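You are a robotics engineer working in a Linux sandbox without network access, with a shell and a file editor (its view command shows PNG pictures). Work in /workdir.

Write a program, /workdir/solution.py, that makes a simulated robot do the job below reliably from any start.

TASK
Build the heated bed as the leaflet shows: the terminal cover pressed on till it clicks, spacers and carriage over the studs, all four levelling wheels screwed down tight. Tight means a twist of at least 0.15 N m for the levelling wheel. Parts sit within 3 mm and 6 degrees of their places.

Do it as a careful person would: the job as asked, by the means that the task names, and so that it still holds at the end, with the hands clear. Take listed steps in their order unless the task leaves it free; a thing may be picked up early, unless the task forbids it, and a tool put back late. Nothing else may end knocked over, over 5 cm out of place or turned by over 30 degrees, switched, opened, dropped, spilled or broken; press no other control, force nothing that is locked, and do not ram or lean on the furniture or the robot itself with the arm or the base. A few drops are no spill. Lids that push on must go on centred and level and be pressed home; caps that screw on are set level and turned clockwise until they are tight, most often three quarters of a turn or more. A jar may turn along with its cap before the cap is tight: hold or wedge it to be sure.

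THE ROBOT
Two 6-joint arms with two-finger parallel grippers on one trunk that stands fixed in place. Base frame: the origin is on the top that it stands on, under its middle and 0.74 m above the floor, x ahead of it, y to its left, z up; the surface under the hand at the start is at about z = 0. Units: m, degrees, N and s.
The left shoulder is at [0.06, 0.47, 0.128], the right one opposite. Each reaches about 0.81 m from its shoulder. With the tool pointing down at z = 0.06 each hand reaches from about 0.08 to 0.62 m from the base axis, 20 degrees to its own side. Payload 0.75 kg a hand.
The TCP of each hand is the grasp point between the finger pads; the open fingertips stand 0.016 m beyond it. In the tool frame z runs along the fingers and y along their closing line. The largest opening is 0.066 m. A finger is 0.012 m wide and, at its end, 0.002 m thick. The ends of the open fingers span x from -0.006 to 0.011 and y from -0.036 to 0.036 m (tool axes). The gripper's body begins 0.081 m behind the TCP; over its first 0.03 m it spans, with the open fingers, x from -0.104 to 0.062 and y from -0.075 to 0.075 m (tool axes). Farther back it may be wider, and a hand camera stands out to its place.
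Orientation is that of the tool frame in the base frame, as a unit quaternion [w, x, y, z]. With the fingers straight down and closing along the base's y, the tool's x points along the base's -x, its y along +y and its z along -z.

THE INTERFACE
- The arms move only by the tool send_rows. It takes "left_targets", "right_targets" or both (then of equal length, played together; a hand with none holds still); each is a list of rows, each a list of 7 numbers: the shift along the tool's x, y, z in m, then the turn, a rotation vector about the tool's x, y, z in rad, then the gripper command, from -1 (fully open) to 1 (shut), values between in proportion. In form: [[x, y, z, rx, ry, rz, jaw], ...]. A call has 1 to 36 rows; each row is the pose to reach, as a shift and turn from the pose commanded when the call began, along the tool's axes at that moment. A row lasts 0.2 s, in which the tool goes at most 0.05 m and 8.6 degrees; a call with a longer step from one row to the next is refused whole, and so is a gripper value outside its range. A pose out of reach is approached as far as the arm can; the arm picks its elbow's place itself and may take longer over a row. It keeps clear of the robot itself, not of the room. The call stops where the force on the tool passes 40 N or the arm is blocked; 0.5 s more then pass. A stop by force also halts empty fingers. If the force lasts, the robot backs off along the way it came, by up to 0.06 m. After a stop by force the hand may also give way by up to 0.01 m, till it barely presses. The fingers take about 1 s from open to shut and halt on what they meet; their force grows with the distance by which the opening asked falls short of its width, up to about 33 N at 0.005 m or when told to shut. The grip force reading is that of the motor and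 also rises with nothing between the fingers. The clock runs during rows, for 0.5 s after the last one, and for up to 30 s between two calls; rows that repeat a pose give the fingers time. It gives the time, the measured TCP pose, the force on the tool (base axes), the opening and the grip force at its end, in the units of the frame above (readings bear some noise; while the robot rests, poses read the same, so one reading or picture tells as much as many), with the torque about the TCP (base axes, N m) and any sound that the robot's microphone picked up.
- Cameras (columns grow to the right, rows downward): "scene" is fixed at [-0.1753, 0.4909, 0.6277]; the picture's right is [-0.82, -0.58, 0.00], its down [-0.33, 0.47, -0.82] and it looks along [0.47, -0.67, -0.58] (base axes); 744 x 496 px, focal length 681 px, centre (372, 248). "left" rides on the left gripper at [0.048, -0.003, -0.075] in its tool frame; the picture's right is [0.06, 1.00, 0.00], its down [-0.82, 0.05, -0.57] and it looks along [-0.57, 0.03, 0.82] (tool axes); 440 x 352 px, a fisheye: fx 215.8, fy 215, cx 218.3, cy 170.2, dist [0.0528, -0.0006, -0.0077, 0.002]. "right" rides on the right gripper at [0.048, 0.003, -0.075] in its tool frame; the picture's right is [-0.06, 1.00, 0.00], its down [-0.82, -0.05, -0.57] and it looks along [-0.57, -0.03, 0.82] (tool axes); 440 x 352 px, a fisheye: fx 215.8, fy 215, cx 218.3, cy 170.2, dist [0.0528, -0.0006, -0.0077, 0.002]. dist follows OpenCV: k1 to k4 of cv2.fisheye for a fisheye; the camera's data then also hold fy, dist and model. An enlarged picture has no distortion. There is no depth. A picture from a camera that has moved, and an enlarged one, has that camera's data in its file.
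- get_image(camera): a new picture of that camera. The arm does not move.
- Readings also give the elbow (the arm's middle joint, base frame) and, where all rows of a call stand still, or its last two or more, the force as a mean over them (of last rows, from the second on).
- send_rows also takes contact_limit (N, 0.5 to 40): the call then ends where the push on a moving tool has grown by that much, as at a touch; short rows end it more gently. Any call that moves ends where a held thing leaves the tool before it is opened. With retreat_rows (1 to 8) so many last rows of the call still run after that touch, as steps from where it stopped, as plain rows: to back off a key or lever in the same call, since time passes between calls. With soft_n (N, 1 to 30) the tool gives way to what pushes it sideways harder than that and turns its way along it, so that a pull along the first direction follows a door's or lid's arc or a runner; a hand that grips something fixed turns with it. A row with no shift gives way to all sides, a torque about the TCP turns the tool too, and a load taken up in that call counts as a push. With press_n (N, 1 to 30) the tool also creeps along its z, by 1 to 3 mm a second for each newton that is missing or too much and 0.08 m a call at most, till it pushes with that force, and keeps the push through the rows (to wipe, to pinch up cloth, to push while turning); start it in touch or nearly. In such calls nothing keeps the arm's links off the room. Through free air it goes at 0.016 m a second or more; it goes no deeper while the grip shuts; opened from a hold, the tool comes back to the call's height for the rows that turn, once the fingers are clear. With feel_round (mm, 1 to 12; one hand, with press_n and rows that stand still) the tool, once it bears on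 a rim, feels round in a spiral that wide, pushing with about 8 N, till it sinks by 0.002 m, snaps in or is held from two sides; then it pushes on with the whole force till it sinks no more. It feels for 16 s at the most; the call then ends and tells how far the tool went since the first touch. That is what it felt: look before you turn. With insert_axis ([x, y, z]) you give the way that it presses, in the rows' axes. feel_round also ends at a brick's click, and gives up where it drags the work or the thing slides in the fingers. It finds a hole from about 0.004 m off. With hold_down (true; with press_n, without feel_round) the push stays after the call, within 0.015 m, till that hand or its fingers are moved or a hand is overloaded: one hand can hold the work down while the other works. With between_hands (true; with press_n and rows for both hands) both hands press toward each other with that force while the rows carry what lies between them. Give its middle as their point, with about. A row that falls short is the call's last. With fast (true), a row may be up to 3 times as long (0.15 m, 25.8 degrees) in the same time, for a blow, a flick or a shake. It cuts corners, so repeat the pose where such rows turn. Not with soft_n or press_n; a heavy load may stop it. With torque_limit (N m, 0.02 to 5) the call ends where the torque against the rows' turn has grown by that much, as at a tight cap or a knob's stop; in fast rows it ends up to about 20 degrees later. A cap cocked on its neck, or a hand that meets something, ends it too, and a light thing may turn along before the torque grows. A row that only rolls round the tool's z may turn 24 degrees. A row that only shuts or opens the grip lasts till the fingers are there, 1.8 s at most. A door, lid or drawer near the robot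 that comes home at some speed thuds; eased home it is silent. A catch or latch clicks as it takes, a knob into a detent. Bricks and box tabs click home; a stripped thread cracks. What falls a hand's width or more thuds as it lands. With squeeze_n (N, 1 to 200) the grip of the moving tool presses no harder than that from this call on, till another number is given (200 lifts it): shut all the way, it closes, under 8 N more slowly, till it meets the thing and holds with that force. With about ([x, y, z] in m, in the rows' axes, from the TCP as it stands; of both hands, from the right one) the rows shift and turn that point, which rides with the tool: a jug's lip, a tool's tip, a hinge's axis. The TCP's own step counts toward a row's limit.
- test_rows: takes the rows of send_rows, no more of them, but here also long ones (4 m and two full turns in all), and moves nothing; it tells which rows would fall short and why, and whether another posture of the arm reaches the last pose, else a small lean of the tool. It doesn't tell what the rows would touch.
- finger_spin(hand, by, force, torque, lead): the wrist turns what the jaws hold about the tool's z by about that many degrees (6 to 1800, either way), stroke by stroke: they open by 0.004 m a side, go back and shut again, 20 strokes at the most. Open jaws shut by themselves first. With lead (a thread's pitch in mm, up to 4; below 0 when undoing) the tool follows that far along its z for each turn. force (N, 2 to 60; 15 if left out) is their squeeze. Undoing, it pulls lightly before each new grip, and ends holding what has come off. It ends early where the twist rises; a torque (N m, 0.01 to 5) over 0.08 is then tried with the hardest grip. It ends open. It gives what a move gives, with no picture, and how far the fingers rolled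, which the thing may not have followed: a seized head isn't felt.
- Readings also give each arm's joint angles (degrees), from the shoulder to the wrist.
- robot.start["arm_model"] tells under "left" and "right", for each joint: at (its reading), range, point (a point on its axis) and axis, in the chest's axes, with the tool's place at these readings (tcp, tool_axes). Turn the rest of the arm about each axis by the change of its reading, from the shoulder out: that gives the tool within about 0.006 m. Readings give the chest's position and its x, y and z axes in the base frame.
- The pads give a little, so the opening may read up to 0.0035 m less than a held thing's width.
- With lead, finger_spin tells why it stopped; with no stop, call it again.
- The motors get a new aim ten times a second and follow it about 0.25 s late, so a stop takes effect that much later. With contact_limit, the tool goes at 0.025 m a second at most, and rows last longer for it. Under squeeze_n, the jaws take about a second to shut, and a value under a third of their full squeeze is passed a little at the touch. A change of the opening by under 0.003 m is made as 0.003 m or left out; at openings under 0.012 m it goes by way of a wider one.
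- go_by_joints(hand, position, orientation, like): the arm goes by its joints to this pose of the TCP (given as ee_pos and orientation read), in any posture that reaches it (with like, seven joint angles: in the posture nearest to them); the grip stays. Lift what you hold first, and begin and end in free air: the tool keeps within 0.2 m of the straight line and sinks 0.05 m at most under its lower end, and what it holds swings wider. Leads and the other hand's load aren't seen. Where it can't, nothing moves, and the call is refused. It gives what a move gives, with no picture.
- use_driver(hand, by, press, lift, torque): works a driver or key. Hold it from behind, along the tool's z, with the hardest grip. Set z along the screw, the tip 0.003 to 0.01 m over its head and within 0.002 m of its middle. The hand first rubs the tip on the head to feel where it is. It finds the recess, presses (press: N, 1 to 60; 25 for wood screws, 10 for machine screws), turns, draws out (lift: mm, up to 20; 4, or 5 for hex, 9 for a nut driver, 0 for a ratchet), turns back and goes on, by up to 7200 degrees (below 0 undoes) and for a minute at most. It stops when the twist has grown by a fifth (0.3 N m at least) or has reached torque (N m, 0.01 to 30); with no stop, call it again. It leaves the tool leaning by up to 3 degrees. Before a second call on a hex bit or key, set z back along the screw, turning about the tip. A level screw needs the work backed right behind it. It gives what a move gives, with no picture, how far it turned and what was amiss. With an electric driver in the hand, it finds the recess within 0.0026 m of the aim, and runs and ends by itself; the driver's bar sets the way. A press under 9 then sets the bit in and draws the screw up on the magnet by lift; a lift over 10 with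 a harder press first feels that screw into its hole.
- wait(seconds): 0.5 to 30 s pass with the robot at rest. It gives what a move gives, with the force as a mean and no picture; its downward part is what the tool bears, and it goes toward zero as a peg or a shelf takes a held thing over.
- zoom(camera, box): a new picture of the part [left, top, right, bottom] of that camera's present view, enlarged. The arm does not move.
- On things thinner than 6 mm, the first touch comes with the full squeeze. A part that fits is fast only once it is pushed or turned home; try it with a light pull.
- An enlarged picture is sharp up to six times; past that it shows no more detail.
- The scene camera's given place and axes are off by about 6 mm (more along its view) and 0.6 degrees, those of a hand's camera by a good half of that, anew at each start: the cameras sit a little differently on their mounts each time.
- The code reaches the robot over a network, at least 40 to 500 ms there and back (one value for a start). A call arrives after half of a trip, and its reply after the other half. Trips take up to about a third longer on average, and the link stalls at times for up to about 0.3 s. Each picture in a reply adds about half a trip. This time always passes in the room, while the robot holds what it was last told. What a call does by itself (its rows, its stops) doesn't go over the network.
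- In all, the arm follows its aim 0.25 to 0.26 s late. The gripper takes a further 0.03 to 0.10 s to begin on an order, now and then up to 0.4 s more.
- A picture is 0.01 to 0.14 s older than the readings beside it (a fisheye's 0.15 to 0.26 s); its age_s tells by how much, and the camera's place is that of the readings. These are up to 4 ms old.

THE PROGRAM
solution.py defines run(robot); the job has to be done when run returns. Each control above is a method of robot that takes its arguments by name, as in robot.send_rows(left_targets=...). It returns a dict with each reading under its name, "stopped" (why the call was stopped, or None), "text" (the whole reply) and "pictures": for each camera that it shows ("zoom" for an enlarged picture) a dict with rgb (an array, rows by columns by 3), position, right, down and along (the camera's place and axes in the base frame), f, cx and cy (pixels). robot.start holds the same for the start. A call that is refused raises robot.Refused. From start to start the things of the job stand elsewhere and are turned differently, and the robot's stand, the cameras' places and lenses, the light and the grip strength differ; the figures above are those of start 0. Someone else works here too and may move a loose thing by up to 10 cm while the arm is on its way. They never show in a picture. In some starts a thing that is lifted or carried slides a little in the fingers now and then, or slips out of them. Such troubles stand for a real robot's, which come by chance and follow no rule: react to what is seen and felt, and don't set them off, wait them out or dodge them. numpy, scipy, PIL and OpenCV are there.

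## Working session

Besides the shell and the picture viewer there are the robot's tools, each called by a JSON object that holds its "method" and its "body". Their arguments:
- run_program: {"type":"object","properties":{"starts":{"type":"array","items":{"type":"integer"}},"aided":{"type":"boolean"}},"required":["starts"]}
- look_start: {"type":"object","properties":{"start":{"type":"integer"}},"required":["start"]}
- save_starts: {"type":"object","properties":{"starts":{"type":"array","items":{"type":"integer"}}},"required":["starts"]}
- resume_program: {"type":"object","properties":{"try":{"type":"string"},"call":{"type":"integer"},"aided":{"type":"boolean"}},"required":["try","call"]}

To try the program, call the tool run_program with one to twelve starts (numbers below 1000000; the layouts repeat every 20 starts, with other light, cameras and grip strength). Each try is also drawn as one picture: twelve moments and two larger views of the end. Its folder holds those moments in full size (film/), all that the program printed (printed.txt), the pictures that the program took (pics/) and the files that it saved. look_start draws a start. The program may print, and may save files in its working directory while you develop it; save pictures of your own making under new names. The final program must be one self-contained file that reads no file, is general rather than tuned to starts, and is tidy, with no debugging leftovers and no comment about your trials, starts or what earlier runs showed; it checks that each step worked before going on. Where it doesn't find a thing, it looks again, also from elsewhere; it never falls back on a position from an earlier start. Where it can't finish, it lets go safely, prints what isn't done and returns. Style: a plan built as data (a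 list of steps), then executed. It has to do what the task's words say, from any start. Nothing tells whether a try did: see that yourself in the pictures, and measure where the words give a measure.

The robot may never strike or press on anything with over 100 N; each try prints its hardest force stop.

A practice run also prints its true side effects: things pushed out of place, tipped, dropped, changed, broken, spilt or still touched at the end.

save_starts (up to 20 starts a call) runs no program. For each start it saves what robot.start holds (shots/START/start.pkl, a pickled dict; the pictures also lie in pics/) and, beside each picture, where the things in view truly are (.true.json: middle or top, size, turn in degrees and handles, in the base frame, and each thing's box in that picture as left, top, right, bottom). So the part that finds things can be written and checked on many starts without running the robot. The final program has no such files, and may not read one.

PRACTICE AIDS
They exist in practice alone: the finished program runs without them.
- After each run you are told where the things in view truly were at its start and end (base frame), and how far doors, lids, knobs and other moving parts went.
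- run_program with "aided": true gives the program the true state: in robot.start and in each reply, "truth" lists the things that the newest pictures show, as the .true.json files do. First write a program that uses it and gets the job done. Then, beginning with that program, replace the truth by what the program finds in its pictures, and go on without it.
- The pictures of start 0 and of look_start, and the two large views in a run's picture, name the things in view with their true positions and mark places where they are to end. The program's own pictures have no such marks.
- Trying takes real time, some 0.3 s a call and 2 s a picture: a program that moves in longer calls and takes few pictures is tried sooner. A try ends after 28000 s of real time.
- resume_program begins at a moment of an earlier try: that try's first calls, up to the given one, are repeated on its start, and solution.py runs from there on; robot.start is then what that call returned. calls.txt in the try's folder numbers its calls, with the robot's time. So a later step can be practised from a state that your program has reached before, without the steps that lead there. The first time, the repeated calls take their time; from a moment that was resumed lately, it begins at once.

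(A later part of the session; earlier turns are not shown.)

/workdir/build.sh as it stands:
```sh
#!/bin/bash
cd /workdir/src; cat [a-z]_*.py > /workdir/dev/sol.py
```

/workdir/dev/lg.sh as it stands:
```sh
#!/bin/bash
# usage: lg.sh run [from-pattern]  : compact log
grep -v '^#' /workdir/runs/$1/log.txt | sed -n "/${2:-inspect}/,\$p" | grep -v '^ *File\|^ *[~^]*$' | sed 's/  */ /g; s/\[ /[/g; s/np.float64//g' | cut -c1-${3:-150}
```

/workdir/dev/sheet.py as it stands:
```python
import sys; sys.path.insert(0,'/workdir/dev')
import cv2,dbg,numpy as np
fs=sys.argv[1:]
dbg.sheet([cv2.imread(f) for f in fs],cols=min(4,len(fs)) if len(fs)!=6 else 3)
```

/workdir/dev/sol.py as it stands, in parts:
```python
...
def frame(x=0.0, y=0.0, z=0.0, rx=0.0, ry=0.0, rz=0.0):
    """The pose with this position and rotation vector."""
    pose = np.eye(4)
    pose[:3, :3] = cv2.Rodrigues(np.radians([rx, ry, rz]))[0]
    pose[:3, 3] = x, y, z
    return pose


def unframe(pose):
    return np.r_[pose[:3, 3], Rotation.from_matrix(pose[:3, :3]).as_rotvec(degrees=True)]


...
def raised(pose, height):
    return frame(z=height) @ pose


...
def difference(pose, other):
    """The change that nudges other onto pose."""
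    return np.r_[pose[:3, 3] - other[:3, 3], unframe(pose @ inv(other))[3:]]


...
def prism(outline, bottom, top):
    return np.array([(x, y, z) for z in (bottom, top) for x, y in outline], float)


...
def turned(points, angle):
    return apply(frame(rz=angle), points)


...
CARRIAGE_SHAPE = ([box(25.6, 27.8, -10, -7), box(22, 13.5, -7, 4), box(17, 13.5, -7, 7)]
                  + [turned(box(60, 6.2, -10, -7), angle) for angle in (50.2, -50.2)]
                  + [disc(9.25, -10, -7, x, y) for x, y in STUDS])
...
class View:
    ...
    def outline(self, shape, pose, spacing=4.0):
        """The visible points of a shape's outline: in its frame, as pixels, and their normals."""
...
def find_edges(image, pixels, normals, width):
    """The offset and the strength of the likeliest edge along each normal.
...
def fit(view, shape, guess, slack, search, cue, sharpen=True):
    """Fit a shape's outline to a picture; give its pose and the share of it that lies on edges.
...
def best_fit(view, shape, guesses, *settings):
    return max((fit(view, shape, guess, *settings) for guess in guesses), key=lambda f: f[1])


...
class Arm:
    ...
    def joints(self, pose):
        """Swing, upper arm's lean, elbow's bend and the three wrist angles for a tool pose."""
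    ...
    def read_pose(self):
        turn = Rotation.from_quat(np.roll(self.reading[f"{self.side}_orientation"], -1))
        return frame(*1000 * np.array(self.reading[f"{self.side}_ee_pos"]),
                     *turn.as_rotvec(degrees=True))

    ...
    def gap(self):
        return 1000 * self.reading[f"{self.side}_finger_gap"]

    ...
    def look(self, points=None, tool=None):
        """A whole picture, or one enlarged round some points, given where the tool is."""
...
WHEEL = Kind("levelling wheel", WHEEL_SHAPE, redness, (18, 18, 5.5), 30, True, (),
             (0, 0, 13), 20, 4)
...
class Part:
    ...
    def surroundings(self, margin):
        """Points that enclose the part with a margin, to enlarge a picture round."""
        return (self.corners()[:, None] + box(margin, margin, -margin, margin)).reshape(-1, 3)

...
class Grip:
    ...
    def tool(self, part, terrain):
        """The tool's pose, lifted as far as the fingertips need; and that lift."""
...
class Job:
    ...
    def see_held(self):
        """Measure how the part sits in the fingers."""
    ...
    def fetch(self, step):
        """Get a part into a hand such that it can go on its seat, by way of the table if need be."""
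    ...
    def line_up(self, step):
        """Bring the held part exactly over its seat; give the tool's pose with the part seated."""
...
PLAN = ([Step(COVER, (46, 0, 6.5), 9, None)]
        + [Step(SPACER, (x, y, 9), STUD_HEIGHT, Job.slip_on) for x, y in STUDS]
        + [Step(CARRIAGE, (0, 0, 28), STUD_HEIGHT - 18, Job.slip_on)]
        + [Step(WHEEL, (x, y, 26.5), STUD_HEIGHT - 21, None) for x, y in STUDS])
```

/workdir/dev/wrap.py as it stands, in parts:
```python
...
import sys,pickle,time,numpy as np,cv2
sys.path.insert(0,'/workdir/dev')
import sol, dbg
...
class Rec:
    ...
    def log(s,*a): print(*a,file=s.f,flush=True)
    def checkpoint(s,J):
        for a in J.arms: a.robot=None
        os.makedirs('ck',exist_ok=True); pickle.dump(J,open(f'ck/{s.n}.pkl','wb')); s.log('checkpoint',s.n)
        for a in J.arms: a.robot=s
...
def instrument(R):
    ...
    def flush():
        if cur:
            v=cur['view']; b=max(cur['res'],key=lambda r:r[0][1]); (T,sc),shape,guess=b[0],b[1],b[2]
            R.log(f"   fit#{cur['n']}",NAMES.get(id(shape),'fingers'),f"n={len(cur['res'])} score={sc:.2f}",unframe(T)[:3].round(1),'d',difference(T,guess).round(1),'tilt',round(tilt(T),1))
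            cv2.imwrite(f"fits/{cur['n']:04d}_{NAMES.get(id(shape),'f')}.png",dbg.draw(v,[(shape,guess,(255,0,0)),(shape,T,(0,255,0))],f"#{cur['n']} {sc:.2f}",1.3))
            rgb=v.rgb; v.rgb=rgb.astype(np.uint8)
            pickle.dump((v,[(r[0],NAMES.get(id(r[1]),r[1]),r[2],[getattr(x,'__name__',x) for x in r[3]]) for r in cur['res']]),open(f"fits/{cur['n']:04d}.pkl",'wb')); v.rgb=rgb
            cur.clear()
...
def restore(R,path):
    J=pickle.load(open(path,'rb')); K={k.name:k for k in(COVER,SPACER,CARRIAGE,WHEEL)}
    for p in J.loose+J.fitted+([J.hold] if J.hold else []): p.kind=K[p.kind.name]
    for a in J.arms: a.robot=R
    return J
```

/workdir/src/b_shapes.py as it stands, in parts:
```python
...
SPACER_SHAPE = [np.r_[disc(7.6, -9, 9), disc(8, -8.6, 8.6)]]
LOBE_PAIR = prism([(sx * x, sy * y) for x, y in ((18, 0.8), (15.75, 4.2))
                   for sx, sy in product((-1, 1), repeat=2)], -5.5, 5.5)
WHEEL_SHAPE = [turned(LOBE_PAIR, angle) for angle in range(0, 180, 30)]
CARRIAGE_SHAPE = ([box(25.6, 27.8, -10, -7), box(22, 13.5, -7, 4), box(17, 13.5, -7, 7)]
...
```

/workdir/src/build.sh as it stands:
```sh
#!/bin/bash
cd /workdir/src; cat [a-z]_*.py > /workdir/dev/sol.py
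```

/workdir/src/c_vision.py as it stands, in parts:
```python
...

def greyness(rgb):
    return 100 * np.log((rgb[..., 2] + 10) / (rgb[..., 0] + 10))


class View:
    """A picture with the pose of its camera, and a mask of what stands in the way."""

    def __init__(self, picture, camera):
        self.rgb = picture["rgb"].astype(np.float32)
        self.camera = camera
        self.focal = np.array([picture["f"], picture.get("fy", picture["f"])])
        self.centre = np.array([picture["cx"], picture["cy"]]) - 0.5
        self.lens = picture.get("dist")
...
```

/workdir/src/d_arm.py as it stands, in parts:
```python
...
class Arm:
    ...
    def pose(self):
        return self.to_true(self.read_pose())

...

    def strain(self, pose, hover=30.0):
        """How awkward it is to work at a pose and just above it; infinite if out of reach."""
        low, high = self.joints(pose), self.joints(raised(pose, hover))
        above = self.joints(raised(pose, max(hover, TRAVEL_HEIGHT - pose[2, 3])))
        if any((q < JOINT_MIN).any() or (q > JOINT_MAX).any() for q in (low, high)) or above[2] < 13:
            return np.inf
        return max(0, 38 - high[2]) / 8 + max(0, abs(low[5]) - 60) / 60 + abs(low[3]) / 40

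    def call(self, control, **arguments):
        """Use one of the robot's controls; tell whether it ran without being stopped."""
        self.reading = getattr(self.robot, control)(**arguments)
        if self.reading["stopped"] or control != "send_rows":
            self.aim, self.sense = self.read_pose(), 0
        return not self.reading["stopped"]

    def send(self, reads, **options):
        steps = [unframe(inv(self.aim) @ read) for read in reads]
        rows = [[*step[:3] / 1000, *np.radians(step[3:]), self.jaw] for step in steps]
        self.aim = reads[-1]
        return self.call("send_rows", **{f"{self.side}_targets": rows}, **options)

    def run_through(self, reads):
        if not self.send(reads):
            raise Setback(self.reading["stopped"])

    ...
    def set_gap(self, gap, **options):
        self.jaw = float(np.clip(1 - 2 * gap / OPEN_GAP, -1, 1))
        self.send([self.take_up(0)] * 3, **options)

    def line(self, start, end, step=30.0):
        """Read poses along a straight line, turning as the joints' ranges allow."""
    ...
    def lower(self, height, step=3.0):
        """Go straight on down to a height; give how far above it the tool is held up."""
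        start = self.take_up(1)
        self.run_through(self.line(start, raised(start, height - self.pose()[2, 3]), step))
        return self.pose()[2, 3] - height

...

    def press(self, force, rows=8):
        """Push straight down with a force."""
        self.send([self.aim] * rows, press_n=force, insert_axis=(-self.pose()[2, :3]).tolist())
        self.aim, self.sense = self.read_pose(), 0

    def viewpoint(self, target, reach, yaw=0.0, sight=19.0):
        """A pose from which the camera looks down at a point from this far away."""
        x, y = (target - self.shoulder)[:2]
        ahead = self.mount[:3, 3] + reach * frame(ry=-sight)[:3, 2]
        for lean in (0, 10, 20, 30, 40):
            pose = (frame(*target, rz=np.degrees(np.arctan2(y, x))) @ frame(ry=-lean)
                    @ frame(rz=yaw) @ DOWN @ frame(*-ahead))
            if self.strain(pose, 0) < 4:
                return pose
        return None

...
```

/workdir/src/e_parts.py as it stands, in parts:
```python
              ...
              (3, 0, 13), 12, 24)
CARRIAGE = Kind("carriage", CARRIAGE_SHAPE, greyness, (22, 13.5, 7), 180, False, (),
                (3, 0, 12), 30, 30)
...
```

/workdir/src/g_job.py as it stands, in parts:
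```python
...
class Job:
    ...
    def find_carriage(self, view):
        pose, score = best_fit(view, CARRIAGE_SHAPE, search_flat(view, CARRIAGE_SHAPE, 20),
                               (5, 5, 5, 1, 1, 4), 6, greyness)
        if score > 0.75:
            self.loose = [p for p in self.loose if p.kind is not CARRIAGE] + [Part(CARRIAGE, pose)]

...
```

View /tmp/a.png

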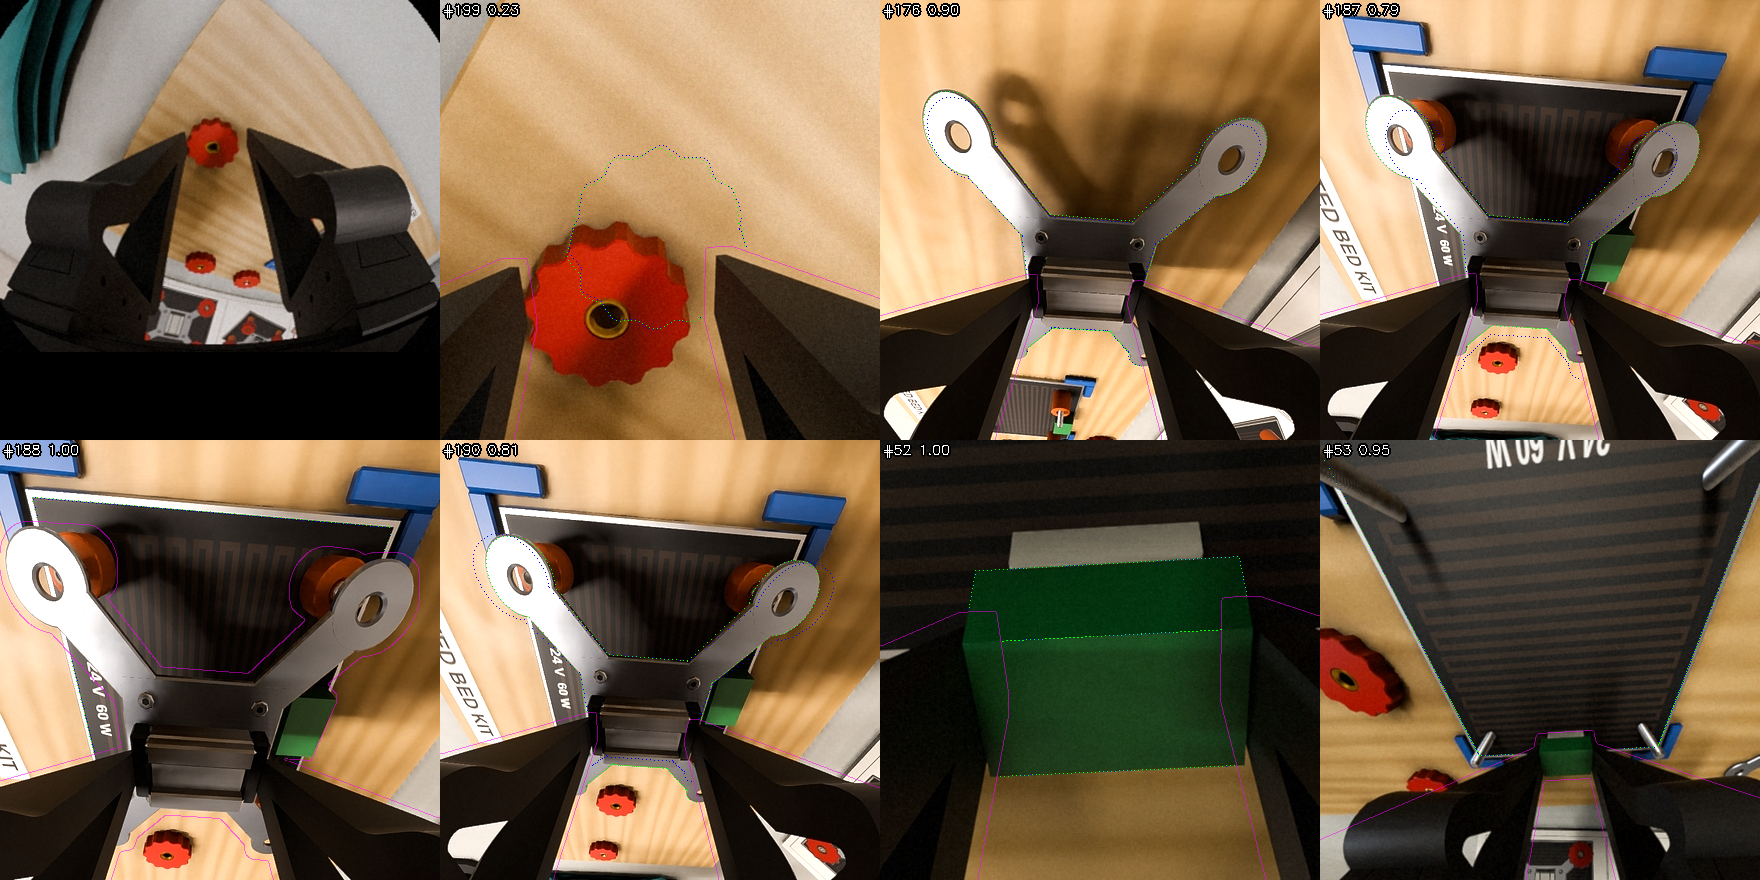

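```bash
cd /workdir; cat > dev/ed.py <<'E'
def sub(p,*pairs):
    p='/workdir/src/'+p; s=open(p).read()
    for a,b in pairs:
        assert s.count(a)==1,(p,a,s.count(a)); s=s.replace(a,b)
    open(p,'w').write(s)
def between(p,a,b,new):
    """replace from the start of a up to the start of b"""
    p='/workdir/src/'+p; s=open(p).read(); assert s.count(a)==1,(a,s.count(a)); i=s.index(a); j=s.index(b,i+1) if b else len(s)
    open(p,'w').write(s[:i]+new+s[j:])
E
PYTHONPATH=dev python - <<'E'
from ed import *
between('d_arm.py','    def press(self','    def viewpoint','''    def press(self, force):
        """Push down ever harder, up to a force, and ease off; tell whether something snapped in."""
        start, snapped, free = self.aim, False, True
        while free and not snapped and self.force() < force and start[2, 3] - self.aim[2, 3] < 70:
            free = self.send(self.line(self.aim, raised(self.aim, -6), 2))
            snapped = self.heard("snap", "click")
        if free:
            self.run_through(self.line(self.aim, start, 10))
        self.sense = 0
        return snapped

    def regain_aim(self):
        """Command the present pose outright, after a control that has moved the aim by itself."""
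        self.call("go_by_joints", hand=self.side, position=self.reading[f"{self.side}_ee_pos"],
                  orientation=self.reading[f"{self.side}_orientation"],
                  like=self.reading[f"{self.side}_joint angles"])

''')
sub('d_arm.py',('''    def strain(self''','''    def force(self):
        return self.reading[f"{self.side}_wrist_force"][2]

    def heard(self, *sounds):
        return any(sound in self.reading["text"].partition("heard:")[2] for sound in sounds)

    def strain(self'''))
E
./build.sh; cat > /tmp/t.py <<'E'
import sys,glob; sys.path.insert(0,'/workdir/dev')
from dbg import *
for f in sorted(glob.glob('runs/01[02]_*/fits/*_carriage.png')):
    v,res=pickle.load(open(f.replace('_carriage.png','.pkl'),'rb')); v.rgb=v.rgb.astype(np.float32)
    b=max(res,key=lambda r:r[0][1]); a=res[0][3]
    T,sc=best_fit(v,CARRIAGE_SHAPE,[r[2] for r in res if r[3]==a],a[0],a[1],shades)
    print(f[5:25],round(b[0][1],2),round(sc,2),difference(T,b[0][0]))
E
python /tmp/t.py
cat > solution.py <<'E'
import sys; sys.path.insert(0,'/workdir/dev')
from wrap import *
def run(robot):
    R=Rec(robot); instrument(R); R.n=194; J=restore(R,'/workdir/runs/012_start3/ck/194.pkl')
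    try:
        arm=J.arms[0]; arm.regain_aim(); R.log(arm.reading['text']); arm.set_gap(66); arm.lag=np.array([0, 0.3, 0.3, 0, -0.3, 0])
        step=PLAN[6]
        J.fetch(step); tool=J.line_up(step); arm=J.hold.arm; R.checkpoint(J)
        for h in (10,8,6,4,2): arm.lower(tool[2,3]+h); R.log(h,difference(arm.pose(),tool),arm.force())
        J.see_held(); R.checkpoint(J)
    except Exception: R.flush(); R.log(traceback.format_exc())
    finally: R.flush()
E
```

```text
010_start1/fits/0013 0.89 0.92 [-0.  0.  0. -0.  0. -0.]
010_start8/fits/0013 0.88 0.97 [ 0.01  0.03 -0.03 -0.01 -0.04 -0.05]
012_start1/fits/0013 0.88 0.96 [-0.02 -0.03  0.05  0.01  0.04  0.06]
012_start2/fits/0014 0.85 0.92 [ 0.    0.02 -0.02 -0.01 -0.01 -0.  ]
012_start3/fits/0014 0.83 0.93 [-0.   -0.01 -0.   -0.    0.01  0.  ]
012_start3/fits/0168 0.99 0.89 [ 0.01 -0.   -0.01  0.01  0.01  0.  ]
012_start3/fits/0171 0.94 0.78 [-0.01  0.    0.02 -0.02  0.   -0.01]
012_start3/fits/0176 0.9 0.9 [ 0.   -0.01 -0.    0.01  0.    0.01]
012_start3/fits/0179 0.78 0.83 [-0.31 -0.   -0.26  0.44  0.64 -0.35]
012_start3/fits/0187 0.79 0.83 [-0.33 -0.06 -0.18  0.07  0.5  -0.33]
012_start3/fits/0190 0.81 0.89 [-0.03  0.05 -0.02  0.07 -0.01 -0.04]
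```

{"method": "resume_program", "body": {"try": "012_start3", "call": 194, "aided": true}}

```text
start 3: the program ran to its end; ended at 385 s after 30 calls; force stops 0; side effects: hb wheel1 is still touched; picture: runs/013_start3/film.png
truly, at the start (base frame, m): silicone spacer middle [0.301, 0.223, 0.009], turned 175.0 degrees; silicone spacer middle [0.25, -0.061, 0.019], turned -4.0 degrees; silicone spacer middle [0.203, 0.128, 0.009], turned 62.0 degrees; silicone spacer middle [0.184, -0.183, 0.009], turned 31.0 degrees; bed carriage middle [0.39, 0.12, 0.019], turned -84.0 degrees; terminal cover middle [0.245, -0.237, 0.017], turned -173.0 degrees; levelling wheel middle [0.335, -0.172, 0.016], turned 56.0 degrees; levelling wheel middle [0.318, -0.28, 0.016], turned -67.0 degrees; levelling wheel middle [0.452, -0.202, 0.016], turned -81.0 degrees; levelling wheel middle [0.452, -0.13, 0.016], turned -33.0 degrees; heated bed middle [0.35, -0.06, 0.027], turned -90.0 degrees; bed kit board middle [0.35, -0.06, 0.008], turned -90.0 degrees; teal t-shirt middle [0.365, 0.423, 0.039], its own corners (two of the hem, then the upper outer ends) [[0.361, 0.343, 0.006], [0.342, 0.419, 0.005], [0.464, 0.44, 0.005], [0.292, 0.363, 0.007]], the middle of its top edge [0.418, 0.514, 0.005], 17% lying open; washing tub middle [0.375, 0.415, 0.03], turned 0.0 degrees; heated bed leaflet middle [0.617, -0.04, 0.133], turned -84.0 degrees; folded teal t-shirt middle [0.322, -0.5, 0.052], turned -90.0 degrees
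truly, at the end (base frame, m): silicone spacer middle [0.31, -0.013, 0.023], turned 64.0 degrees; silicone spacer middle [0.311, -0.109, 0.023], turned 83.0 degrees; silicone spacer middle [0.391, -0.013, 0.023], turned 122.0 degrees; silicone spacer middle [0.391, -0.109, 0.023], turned -122.0 degrees; bed carriage middle [0.352, -0.061, 0.04], turned -90.0 degrees; terminal cover middle [0.397, -0.061, 0.02], turned 90.0 degrees; levelling wheel middle [0.335, -0.172, 0.016], turned 56.0 degrees; levelling wheel middle [0.391, -0.109, 0.043], turned 176.0 degrees; levelling wheel middle [0.452, -0.202, 0.016], turned -81.0 degrees; levelling wheel middle [0.452, -0.13, 0.016], turned -33.0 degrees; heated bed middle [0.351, -0.061, 0.027], turned -90.0 degrees; bed kit board middle [0.35, -0.06, 0.008], turned -90.0 degrees; heated bed leaflet middle [0.617, -0.04, 0.133], turned -84.0 degrees; teal t-shirt middle [0.365, 0.423, 0.039], its own corners (two of the hem, then the upper outer ends) [[0.361, 0.343, 0.006], [0.342, 0.419, 0.005], [0.464, 0.44, 0.005], [0.292, 0.363, 0.007]], the middle of its top edge [0.418, 0.514, 0.005], 17% lying open; washing tub middle [0.375, 0.415, 0.03], turned 0.0 degrees; folded teal t-shirt middle [0.324, -0.498, 0.01], turned -91.0 degrees
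```

```bash
cd /workdir; dev/lg.sh 013_start3 "inspect" 120 | grep -v '^> plan' | head -70; grep '^#\(195\|21[6-9]\|22\)' runs/013_start3/log.txt | sed 's/\(right\|left\) joints allow[^]]*]//' | cut -c1-250; ls runs/013_start3/fits/*.png | tail -8 | xargs python dev/sheet.py
```

```text
> inspect levelling wheel
 fit#201 wheel n=3 score=0.91 [318.9 -278.3 13.6] d [0.5 0.3 -1.9 -0.1 -0. -5.6] tilt 0.1
 = plan_grip right lean 0 cost 1.0 direct True closing [-1. 0.1 -0. ]
> pick_up levelling wheel 
 = settle 1 [-2.29 1.59 -2.71 -0.31 0.25 0.5 ]
 fit#204 wheel n=1 score=0.83 [318.2 -277.4 13.7] d [-0.7 1. 0.1 0. 0. -0.2] tilt 0.1
 = settle 1 [0.18 -0.42 -0.08 0.16 0.04 0.18]
 = lower 0.1
 fit#209 wheel n=1 score=0.84 [-0.5 -0.2 15.2] d [-0.5 -0.2 0.3 0.2 -0.4 -0.4] tilt 179.7
 = see_held [-0.48 -0.19 15.18] axis [0. 0. -1.] gap 34.8
> line_up levelling wheel
 = settle 1 [-1.05 -0.27 -2.84 -0.51 0.43 -0.28]
 fit#213 wheel n=13 score=0.80 [-0.4 -0.3 15. ] d [0. -0.1 -0.2 0.6 -11.3 13.7] tilt 177.9
 = see_held [-0.42 -0.25 14.97] axis [0. 0. -1.] gap 34.8
 fit#214 mat n=2 score=1.00 [351.6 -56.4 13.6] d [3.2 1.1 0.6 0.1 0.1 0.4] tilt 0.1
 = settle 2 [0.07 -0.01 -0.18 -0.24 -0.01 0.08]
 fit#217 wheel n=13 score=0.80 [-0.4 -0.3 14.9] d [0. -0. -0.1 -0.3 0.5 -0.1] tilt 179.6
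 = see_held [-0.41 -0.26 14.94] axis [-0.01 0. -1. ] gap 34.8
 fit#218 mat n=2 score=1.00 [351.3 -56. 13.3] d [-0.3 0.4 -0.2 -0. 0. 0.1] tilt 0.1
checkpoint 218
 = lower 0.0
10 [0.76 -0.35 10.03 0.03 0.23 0.02] 2.3
 = lower -0.3
8 [0.36 -0.95 7.73 -0.05 0.38 0.01] 1.9
 = lower 0.1
6 [0.96 -0.26 6.13 0.13 0.2 0.01] 2.3
 = lower 0.6
4 [0.67 -0.77 4.63 0.13 0.2 0.01] 2.2
 = lower 0.2
2 [1.17 -0.57 2.23 0.13 0.2 0. ] 1.0
 fit#224 wheel n=1 score=0.81 [-0.4 -0.2 14.9] d [0. 0. -0.1 -0. 0.2 -0.1] tilt 179.5
 = see_held [-0.37 -0.22 14.88] axis [-0.01 0. -1. ] gap 34.8
checkpoint 224
#195 t=340 go_by_joints hand=right position=[0.2815, -0.361, 0.2233] orientation=[-0.008, 0.003, 1.0, -0.014] like=[27.0, -20.2, 0.0, 111.6, -1.0, 90.2, 27.4] [ 281.4 -362.2  222.4] F [0.7 0.2 2.7] Tz -0.09 gap 30.2 0.0
#216 t=380 send_rows R8 [ 391.1 -107.7   69. ] F [0.7 1.8 2.4] Tz -0.04 gap 34.8 17.6
#217 zoom camera=right box=[165, 96, 266, 195]
#218 zoom camera=right box=[86, 0, 382, 162]
#219 t=382 send_rows R2 [ 391.5 -107.5   65.5] F [0.2 1.2 2.3] Tz -0.02 gap 34.8 17.9
#220 t=382 send_rows R1 [ 391.1 -108.1   63.2] F [-0.7 -0.3  1.9] Tz -0.02 gap 34.8 18.1
#221 t=383 send_rows R1 [ 391.7 -107.4   61.6] F [0.9 2.7 2.3] Tz -0.05 gap 34.8 17.7
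#222 t=384 send_rows R1 [ 391.4 -107.9   60.1] F [0.8 0.4 2.2] Tz -0.02 gap 34.8 17.2
#223 t=385 send_rows R1 [ 391.9 -107.7   57.7] F [1.  2.5 1. ] Tz -0.04 gap 34.8 17.8
#224 zoom camera=right box=[165, 96, 266, 195]
```

View /tmp/a.png

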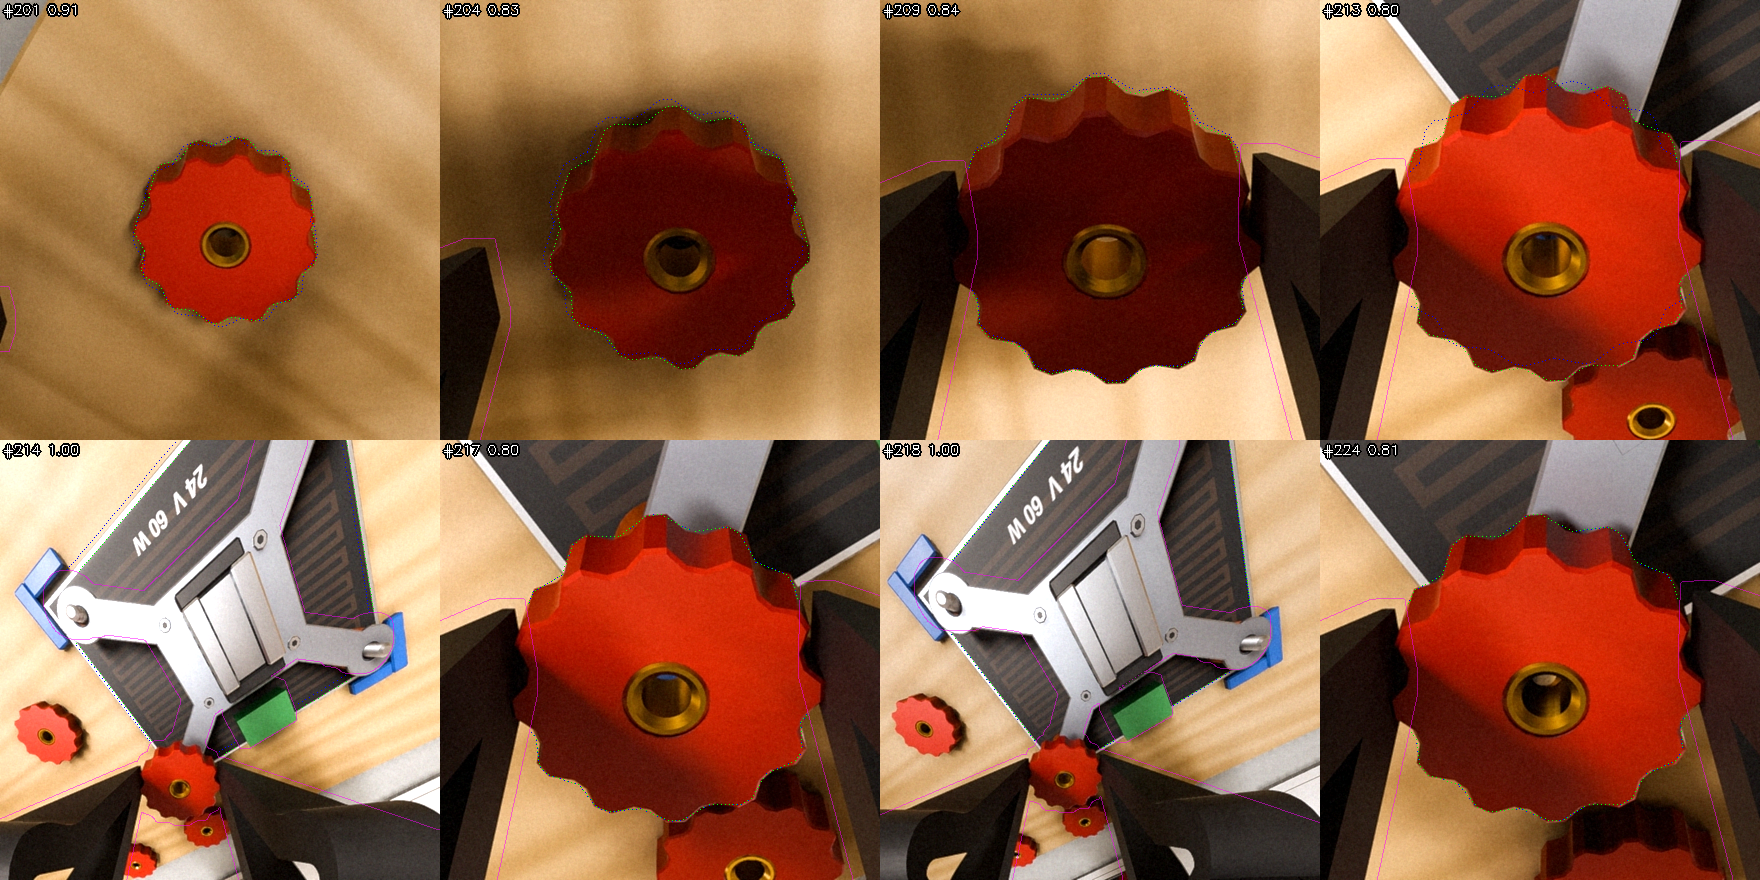

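```bash
cd /workdir; cat > /tmp/t.py <<'E'
import sys,json,time; sys.path.insert(0,'/workdir/dev')
from dbg import *
from scipy.optimize import minimize
def resid(v,shape,T):
    pts,px,nr=v.outline(shape,T,2); o,s=find_edges(v.rgb,px,nr,2.5); k=s>np.percentile(s,25); return np.mean(np.minimum(o[k]**2,2))
def shape(c,t,vr,h=5.5):
    pts=[]
    for z,k in((h,1-c/18),(h-c,1)):
        pts.append(prism([(sx*x*k,sy*y*k) for x,y in((18,t),(vr*np.cos(np.radians(15)),vr*np.sin(np.radians(15)))) for sx,sy in product((-1,1),repeat=2)],-z,z))
    return [turned(np.vstack(pts),a) for a in range(0,180,30)]
D=[]
for n in (201,204,209,213,217,224):
    v,res=pickle.load(open(f'runs/013_start3/fits/0{n}.pkl','rb')); v.rgb=v.rgb.astype(np.float32)
    D.append((v,max(res,key=lambda r:r[0][1])[0][0]))
def ev(p,show=False):
    sh=shape(*p); r=[]
    for v,g in D:
        T,sc=fit(v,sh,g,(4,4,4,1,1,3),.6,redness); r.append(resid(v,sh,T))
        if show: print(T[:3,3],round(sc,2),round(r[-1],2))
    return np.mean(r)
for c in (0,.4,.8,1.2):
    print(c,[[round(float(ev((c,t,vr))),2) for vr in(16,16.3,16.6)] for t in (.5,1)])
E
python /tmp/t.py
```

```text
0 [[0.94, 1.11, 1.21], [0.69, 0.9, 1.05]]
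0.4 [[0.91, 1.12, 1.26], [0.56, 0.86, 1.06]]
0.8 [[0.89, 1.1, 1.28], [0.57, 0.87, 1.19]]
1.2 [[0.92, 1.11, 1.25], [0.68, 0.99, 1.2]]
```

```bash
cd /workdir; cat > solution.py <<'E'
import sys; sys.path.insert(0,'/workdir/dev')
from wrap import *
def run(robot):
    R=Rec(robot); instrument(R); R.n=224; J=restore(R,'/workdir/runs/013_start3/ck/224.pkl')
    try:
        arm=J.hold.arm; R.log(arm.joints(arm.aim))
        for i in range(3): arm.send(arm.line(arm.aim,raised(arm.aim,-2),1)); R.log(arm.read_pose()[2,3],arm.force())
        for i in range(4):
            arm.call('finger_spin',hand=arm.side,by=360,force=15,torque=0.3,lead=0.8); R.log(arm.reading['text']); R.log(unframe(arm.read_pose()),arm.joints(arm.read_pose()))
            r=R.get_image(camera='right'); R.log([t for t in r['truth'] if 'wheel' in str(t)[:60] and abs(t['middle'][1]+.109)<.005])
            arm.look(Part(WHEEL,J.hold.pose).surroundings(5),np.eye(4))
            if i and 'twist' in arm.reading['text']: break
    except Exception: R.flush(); R.log(traceback.format_exc())
    finally: R.flush()
E
head -3 runs/013_start3/calls.txt; tail -1 runs/013_start3/calls.txt; python -c "
import json;print(str(json.load(open('/workdir/shots/3/pics/000_scene.true.json')))[:300])"
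```

```text
1 3.0 s send_rows
2 6.6 s send_rows
3 6.6 s zoom
224 384.7 s zoom
{'time_s': 0.0, 'things': [{'name': 'silicone spacer', 'centre': [0.301, 0.223, 0.009], 'size': [0.016, 0.016, 0.018], 'yaw': 175.0, 'tilt': 0, 'foot_top_z': [0.0, 0.018], 'box': [260, 346, 271, 356]}, {'name': 'silicone spacer', 'centre': [0.25, -0.061, 0.019], 'size': [0.016, 0.016, 0.018], 'yaw':
```

```bash
cd /workdir; sed -i "s/R.log(\[t for t in r\['truth'\].*/R.log([(t['centre'],t['yaw'],t.get('tilt')) for t in r['truth'] if t['name']=='levelling wheel' and t['centre'][2]>.03])/" solution.py; python - <<'E'
s=open('/tmp/t.py').read()
s=s[:s.index('for c in (0,.4')]+'''
for c in (.3,.6,.9):
    print(c,[[round(float(ev((c,t,vr))),2) for vr in(15.4,15.7,16)] for t in (1,1.3,1.6)])
'''
open('/tmp/t.py','w').write(s)
E
python /tmp/t.py
```

```text
0.3 [[0.6, 0.42, 0.58], [0.41, 0.48, 0.73], [0.81, 0.9, 0.91]]
0.6 [[0.69, 0.47, 0.57], [0.44, 0.42, 0.71], [0.81, 0.84, 0.91]]
0.9 [[0.83, 0.59, 0.58], [0.64, 0.55, 0.72], [0.84, 0.91, 0.97]]
```

{"method": "resume_program", "body": {"try": "013_start3", "call": 224, "aided": true}}

```text
start 3: the program ran to its end; ended at 659 s after 15 calls; force stops 0; side effects: hb carriage is still touched; picture: runs/014_start3/film.png
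truly, at the start (base frame, m): silicone spacer middle [0.301, 0.223, 0.009], turned 175.0 degrees; silicone spacer middle [0.25, -0.061, 0.019], turned -4.0 degrees; silicone spacer middle [0.203, 0.128, 0.009], turned 62.0 degrees; silicone spacer middle [0.184, -0.183, 0.009], turned 31.0 degrees; bed carriage middle [0.39, 0.12, 0.019], turned -84.0 degrees; terminal cover middle [0.245, -0.237, 0.017], turned -173.0 degrees; levelling wheel middle [0.335, -0.172, 0.016], turned 56.0 degrees; levelling wheel middle [0.318, -0.28, 0.016], turned -67.0 degrees; levelling wheel middle [0.452, -0.202, 0.016], turned -81.0 degrees; levelling wheel middle [0.452, -0.13, 0.016], turned -33.0 degrees; heated bed middle [0.35, -0.06, 0.027], turned -90.0 degrees; bed kit board middle [0.35, -0.06, 0.008], turned -90.0 degrees; teal t-shirt middle [0.365, 0.423, 0.039], its own corners (two of the hem, then the upper outer ends) [[0.361, 0.343, 0.006], [0.342, 0.419, 0.005], [0.464, 0.44, 0.005], [0.292, 0.363, 0.007]], the middle of its top edge [0.418, 0.514, 0.005], 17% lying open; washing tub middle [0.375, 0.415, 0.03], turned 0.0 degrees; heated bed leaflet middle [0.617, -0.04, 0.133], turned -84.0 degrees; folded teal t-shirt middle [0.322, -0.5, 0.052], turned -90.0 degrees
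truly, at the end (base frame, m): silicone spacer middle [0.311, -0.013, 0.023], turned 64.0 degrees; silicone spacer middle [0.312, -0.109, 0.023], turned 83.0 degrees; silicone spacer middle [0.392, -0.014, 0.023], turned 121.0 degrees; silicone spacer middle [0.392, -0.109, 0.023], turned -141.0 degrees; bed carriage middle [0.352, -0.061, 0.04], turned -90.0 degrees; terminal cover middle [0.398, -0.061, 0.02], turned 90.0 degrees; levelling wheel middle [0.336, -0.172, 0.016], turned 56.0 degrees; levelling wheel middle [0.392, -0.109, 0.043], turned -8.0 degrees; levelling wheel middle [0.453, -0.202, 0.016], turned -81.0 degrees; levelling wheel middle [0.453, -0.13, 0.016], turned -33.0 degrees; heated bed middle [0.352, -0.061, 0.027], turned -90.0 degrees; bed kit board middle [0.351, -0.06, 0.008], turned -90.0 degrees; heated bed leaflet middle [0.617, -0.04, 0.133], turned -84.0 degrees; teal t-shirt middle [0.365, 0.423, 0.039], its own corners (two of the hem, then the upper outer ends) [[0.361, 0.343, 0.006], [0.342, 0.419, 0.005], [0.464, 0.44, 0.005], [0.292, 0.363, 0.007]], the middle of its top edge [0.418, 0.514, 0.005], 17% lying open; washing tub middle [0.375, 0.415, 0.03], turned 0.0 degrees; folded teal t-shirt middle [0.324, -0.498, 0.01], turned -91.0 degrees
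```

```bash
cd /workdir; grep -v '^left\|^chest\|^right_\|^clock\|^right joints' runs/014_start3/log.txt | sed 's/\(right\|left\) joints allow[^]]*]//' | cut -c1-420
```

```text
[47.21 42.3  66.12 -0.55 71.17 80.74]
#225 t=386 send_rows R3 [ 391.7 -108.    56.7] F [-0.5  1.8  7.4] Tz -0.02 gap 34.8 17.5
56.7 7.4
#226 t=387 send_rows R3 [ 391.8 -107.9   56.6] F [ 0.7  0.7 10.5] Tz -0.05 gap 34.8 17.8
56.599999999999994 10.5
#227 t=388 send_rows R3 [ 391.9 -107.8   56.6] F [ 0.2  1.8 13.8] Tz -0.01 gap 34.8 17.9
56.599999999999994 13.8
#228 t=458 finger_spin hand=right by=360 force=15 torque=0.3 lead=0.8 [ 392.8 -108.4   54.1] F [-1.3 -1.6  0.8] Tz 0.05 gap 65.8 0.1 fingers rolled: 186.0 strokes: 5
fingers rolled: 186.0
strokes: 5
[ 392.8  -108.4    54.1   161.37   78.62   -3.95] [ 47.19  44.62  63.25   0.5   74.65 175.09]
#229 get_image camera=right
[([0.392, -0.109, 0.043], -5.0, 0)]
#230 zoom camera=right box=[165, 96, 266, 195]
#231 t=525 finger_spin hand=right by=360 force=15 torque=0.3 lead=0.8 [ 395.6 -105.9   50.5] F [2.5 3.1 0.2] Tz -0.01 gap 65.8 0.0 fingers rolled: 3.0 strokes: 3
fingers rolled: 3.0
strokes: 3
[ 395.6  -105.9    50.5  -162.    -77.67    6.29] [ 46.68  46.42  60.84   1.7   76.4  174.99]
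#232 get_image camera=right
[([0.392, -0.109, 0.043], -4.0, 0)]
#233 zoom camera=right box=[165, 96, 266, 195]
#234 t=594 finger_spin hand=right by=360 force=15 torque=0.3 lead=0.8 [ 394.5 -105.7   51.2] F [2.6 3.1 1.3] Tz 0.04 gap 65.8 0.0 fingers rolled: 3.0 strokes: 3
fingers rolled: 3.0
strokes: 3
[ 394.5  -105.7    51.2  -158.82  -84.      6.12] [ 46.85  46.22  61.06   1.53  76.34 170.7 ]
#235 get_image camera=right
[([0.392, -0.109, 0.043], -7.0, 0)]
#236 zoom camera=right box=[165, 96, 266, 195]
#237 t=659 finger_spin hand=right by=360 force=15 torque=0.3 lead=0.8 [ 398.1 -108.    49.3] F [-2.1 -1.   2.7] Tz 0.02 gap 66.1 0.0 fingers rolled: 3.0 strokes: 3
fingers rolled: 3.0
strokes: 3
[ 398.1  -108.     49.3  -162.24  -76.27    7.36] [ 46.07  46.92  60.25   2.27  77.03 175.13]
#238 get_image camera=right
[([0.392, -0.109, 0.043], -8.0, 0)]
#239 zoom camera=right box=[165, 96, 266, 195]
```

```bash
cd /workdir; PYTHONPATH=dev python - <<'E'
from ed import *
between('b_shapes.py','LOBE_PAIR =','WHEEL_SHAPE','''LOBES = [(sx * x, sy * y) for x, y in ((18, 1.2), (15.1, 4.05)) for sx in (-1, 1) for sy in (-1, 1)]
LOBE_PAIR = np.r_[prism(LOBES, -5, 5), prism(0.972 * np.array(LOBES), -5.5, 5.5)]
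''')
sub('e_parts.py',('CARRIAGE_SHAPE, greyness','CARRIAGE_SHAPE, shades'))
sub('g_job.py',('6, greyness)','6, shades)'))
between('c_vision.py','def greyness','class View','')
E
./build.sh; cat > solution.py <<'E'
import sys; sys.path.insert(0,'/workdir/dev')
from wrap import *
def run(robot):
    R=Rec(robot); instrument(R); R.n=224; J=restore(R,'/workdir/runs/013_start3/ck/224.pkl')
    try:
        arm=J.hold.arm; J.see_held()
        def st(tag):
            r=arm.reading; R.log(tag,'q6',r['right_joint angles'][6],'aim',round(arm.joints(arm.aim)[5],1),arm.read_pose()[:3,3].round(1),'F',r['right_wrist_force'],'T',r['right_torque'][2],'gap',round(arm.gap(),1),r['stopped'],r['text'].partition('heard:')[2])
        def truth():
            r=R.get_image(camera='right'); R.log('   truth',[(t['centre'],t['yaw'],t.get('tilt')) for t in r['truth'] if t['name'] in('levelling wheel','bed carriage') and t['centre'][2]>.03])
        def roll(to,step,**k):
            by=to-arm.joints(arm.aim)[5]; n=int(abs(by)/step)+1
            return arm.send([arm.aim@frame(rz=by*(i+1)/n) for i in range(n)],**k)
        arm.send(arm.line(arm.aim,raised(arm.aim,-2),1)); st('down'); roll(160,15); st('roll'); truth()
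        total=80; done=False
        for k in range(7):
            arm.set_gap(44); st('open'); roll(-160,23); st('back'); arm.set_gap(0,squeeze_n=20); st('shut')
            for q in range(-120,161,40):
                ok=roll(q,10,torque_limit=0.25); total+=40
                if not ok or q in(0,160) or abs(arm.reading['right_torque'][2])>.12: st(f'roll {total}')
                if not ok: done=True; break
            truth()
            if done: break
        for i in range(8):
            roll(arm.joints(arm.aim)[5]+2,1.1); st('more')
        truth()
    except Exception: R.flush(); R.log(traceback.format_exc())
    finally: R.flush()
E
```

```text
(no output)
```

{"method": "resume_program", "body": {"try": "013_start3", "call": 224, "aided": true}}

```text
start 3: the program crashed; ended at 385 s after 0 calls; force stops 0; side effects: hb wheel1 is still touched; picture: runs/015_start3/film.png
truly, at the start (base frame, m): silicone spacer middle [0.301, 0.223, 0.009], turned 175.0 degrees; silicone spacer middle [0.25, -0.061, 0.019], turned -4.0 degrees; silicone spacer middle [0.203, 0.128, 0.009], turned 62.0 degrees; silicone spacer middle [0.184, -0.183, 0.009], turned 31.0 degrees; bed carriage middle [0.39, 0.12, 0.019], turned -84.0 degrees; terminal cover middle [0.245, -0.237, 0.017], turned -173.0 degrees; levelling wheel middle [0.335, -0.172, 0.016], turned 56.0 degrees; levelling wheel middle [0.318, -0.28, 0.016], turned -67.0 degrees; levelling wheel middle [0.452, -0.202, 0.016], turned -81.0 degrees; levelling wheel middle [0.452, -0.13, 0.016], turned -33.0 degrees; heated bed middle [0.35, -0.06, 0.027], turned -90.0 degrees; bed kit board middle [0.35, -0.06, 0.008], turned -90.0 degrees; teal t-shirt middle [0.365, 0.423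, 0.039], its own corners (two of the hem, then the upper outer ends) [[0.361, 0.343, 0.006], [0.342, 0.419, 0.005], [0.464, 0.44, 0.005], [0.292, 0.363, 0.007]], the middle of its top edge [0.418, 0.514, 0.005], 17% lying open; washing tub middle [0.375, 0.415, 0.03], turned 0.0 degrees; heated bed leaflet middle [0.617, -0.04, 0.133], turned -84.0 degrees; folded teal t-shirt middle [0.322, -0.5, 0.052], turned -90.0 degrees
truly, at the end (base frame, m): silicone spacer middle [0.31, -0.013, 0.023], turned 64.0 degrees; silicone spacer middle [0.311, -0.109, 0.023], turned 83.0 degrees; silicone spacer middle [0.391, -0.013, 0.023], turned 122.0 degrees; silicone spacer middle [0.391, -0.109, 0.023], turned -122.0 degrees; bed carriage middle [0.352, -0.061, 0.04], turned -90.0 degrees; terminal cover middle [0.397, -0.061, 0.02], turned 90.0 degrees; levelling wheel middle [0.335, -0.172, 0.016], turned 56.0 degrees; levelling wheel middle [0.391, -0.109, 0.043], turned 176.0 degrees; levelling wheel middle [0.452, -0.202, 0.016], turned -81.0 degrees; levelling wheel middle [0.452, -0.13, 0.016], turned -33.0 degrees; heated bed middle [0.351, -0.061, 0.027], turned -90.0 degrees; bed kit board middle [0.35, -0.06, 0.008], turned -90.0 degrees; heated bed leaflet middle [0.617, -0.04, 0.133], turned -84.0 degrees; teal t-shirt middle [0.365, 0.423, 0.039], its own corners (two of the hem, then the upper outer ends) [[0.361, 0.343, 0.006], [0.342, 0.419, 0.005], [0.464, 0.44, 0.005], [0.292, 0.363, 0.007]], the middle of its top edge [0.418, 0.514, 0.005], 17% lying open; washing tub middle [0.375, 0.415, 0.03], turned 0.0 degrees; folded teal t-shirt middle [0.324, -0.498, 0.01], turned -91.0 degrees
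Traceback (most recent call last):
  File "solution.py", line 4, in run
    R=Rec(robot); instrument(R); R.n=224; J=restore(R,'/workdir/runs/013_start3/ck/224.pkl')
                                            ~~~~~~~^^^^^^^^^^^^^^^^^^^^^^^^^^^^^^^^^^^^^^^^^
  File "/workdir/dev/wrap.py", line 67, in restore
    J=pickle.load(open(path,'rb')); K={k.name:k for k in(COVER,SPACER,CARRIAGE,WHEEL)}
AttributeError: Can't get attribute 'greyness' on <module 'sol' from '/workdir/dev/sol.py'>
```

```bash
cd /workdir; dev/lg.sh 015_start3 . 190
```

```text
(no output)
```

```bash
cd /workdir; python - <<'E'
p='dev/wrap.py'; s=open(p).read()
s=s.replace("    J=pickle.load(open(path,'rb'));","    sol.greyness=None; J=pickle.load(open(path,'rb'));")
open(p,'w').write(s)
E
python -c "
import sys; sys.path.insert(0,'dev')
from wrap import *
print(restore(None,'runs/013_start3/ck/224.pkl').hold.width)"
```

```text
36
```

{"method": "resume_program", "body": {"try": "013_start3", "call": 224, "aided": true}}

```text
start 3: the program ran to its end; ended at 489 s after 71 calls; force stops 0; side effects: none; picture: runs/016_start3/film.png
truly, at the start (base frame, m): silicone spacer middle [0.301, 0.223, 0.009], turned 175.0 degrees; silicone spacer middle [0.25, -0.061, 0.019], turned -4.0 degrees; silicone spacer middle [0.203, 0.128, 0.009], turned 62.0 degrees; silicone spacer middle [0.184, -0.183, 0.009], turned 31.0 degrees; bed carriage middle [0.39, 0.12, 0.019], turned -84.0 degrees; terminal cover middle [0.245, -0.237, 0.017], turned -173.0 degrees; levelling wheel middle [0.335, -0.172, 0.016], turned 56.0 degrees; levelling wheel middle [0.318, -0.28, 0.016], turned -67.0 degrees; levelling wheel middle [0.452, -0.202, 0.016], turned -81.0 degrees;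 levelling wheel middle [0.452, -0.13, 0.016], turned -33.0 degrees; heated bed middle [0.35, -0.06, 0.027], turned -90.0 degrees; bed kit board middle [0.35, -0.06, 0.008], turned -90.0 degrees; teal t-shirt middle [0.365, 0.423, 0.039], its own corners (two of the hem, then the upper outer ends) [[0.361, 0.343, 0.006], [0.342, 0.419, 0.005], [0.464, 0.44, 0.005], [0.292, 0.363, 0.007]], the middle of its top edge [0.418, 0.514, 0.005], 17% lying open; washing tub middle [0.375, 0.415, 0.03], turned 0.0 degrees; heated bed leaflet middle [0.617, -0.04, 0.133], turned -84.0 degrees; folded teal t-shirt middle [0.322, -0.5, 0.052], turned -90.0 degrees
truly, at the end (base frame, m): silicone spacer middle [0.314, -0.009, 0.023], turned 63.0 degrees; silicone spacer middle [0.314, -0.105, 0.023], turned 83.0 degrees; silicone spacer middle [0.394, -0.009, 0.023], turned 121.0 degrees; silicone spacer middle [0.394, -0.105, 0.023], turned -122.0 degrees; bed carriage middle [0.355, -0.057, 0.04], turned -90.0 degrees; terminal cover middle [0.4, -0.057, 0.02], turned 90.0 degrees; levelling wheel middle [0.338, -0.17, 0.016], turned 56.0 degrees; levelling wheel middle [0.394, -0.105, 0.04], turned 142.0 degrees; levelling wheel middle [0.455, -0.128, 0.016], turned -33.0 degrees; heated bed middle [0.354, -0.057, 0.027], turned -90.0 degrees; bed kit board middle [0.353, -0.058, 0.008], turned -90.0 degrees; teal t-shirt middle [0.365, 0.423, 0.039], its own corners (two of the hem, then the upper outer ends) [[0.361, 0.343, 0.006], [0.342, 0.419, 0.005], [0.464, 0.44, 0.005], [0.292, 0.363, 0.007]], the middle of its top edge [0.418, 0.514, 0.005], 17% lying open; heated bed leaflet middle [0.617, -0.04, 0.133], turned -84.0 degrees; washing tub middle [0.375, 0.415,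 0.03], turned 0.0 degrees; folded teal t-shirt middle [0.324, -0.498, 0.01], turned -91.0 degrees; folded teal t-shirt middle [0.322, -0.5, 0.052], turned -90.0 degrees
```

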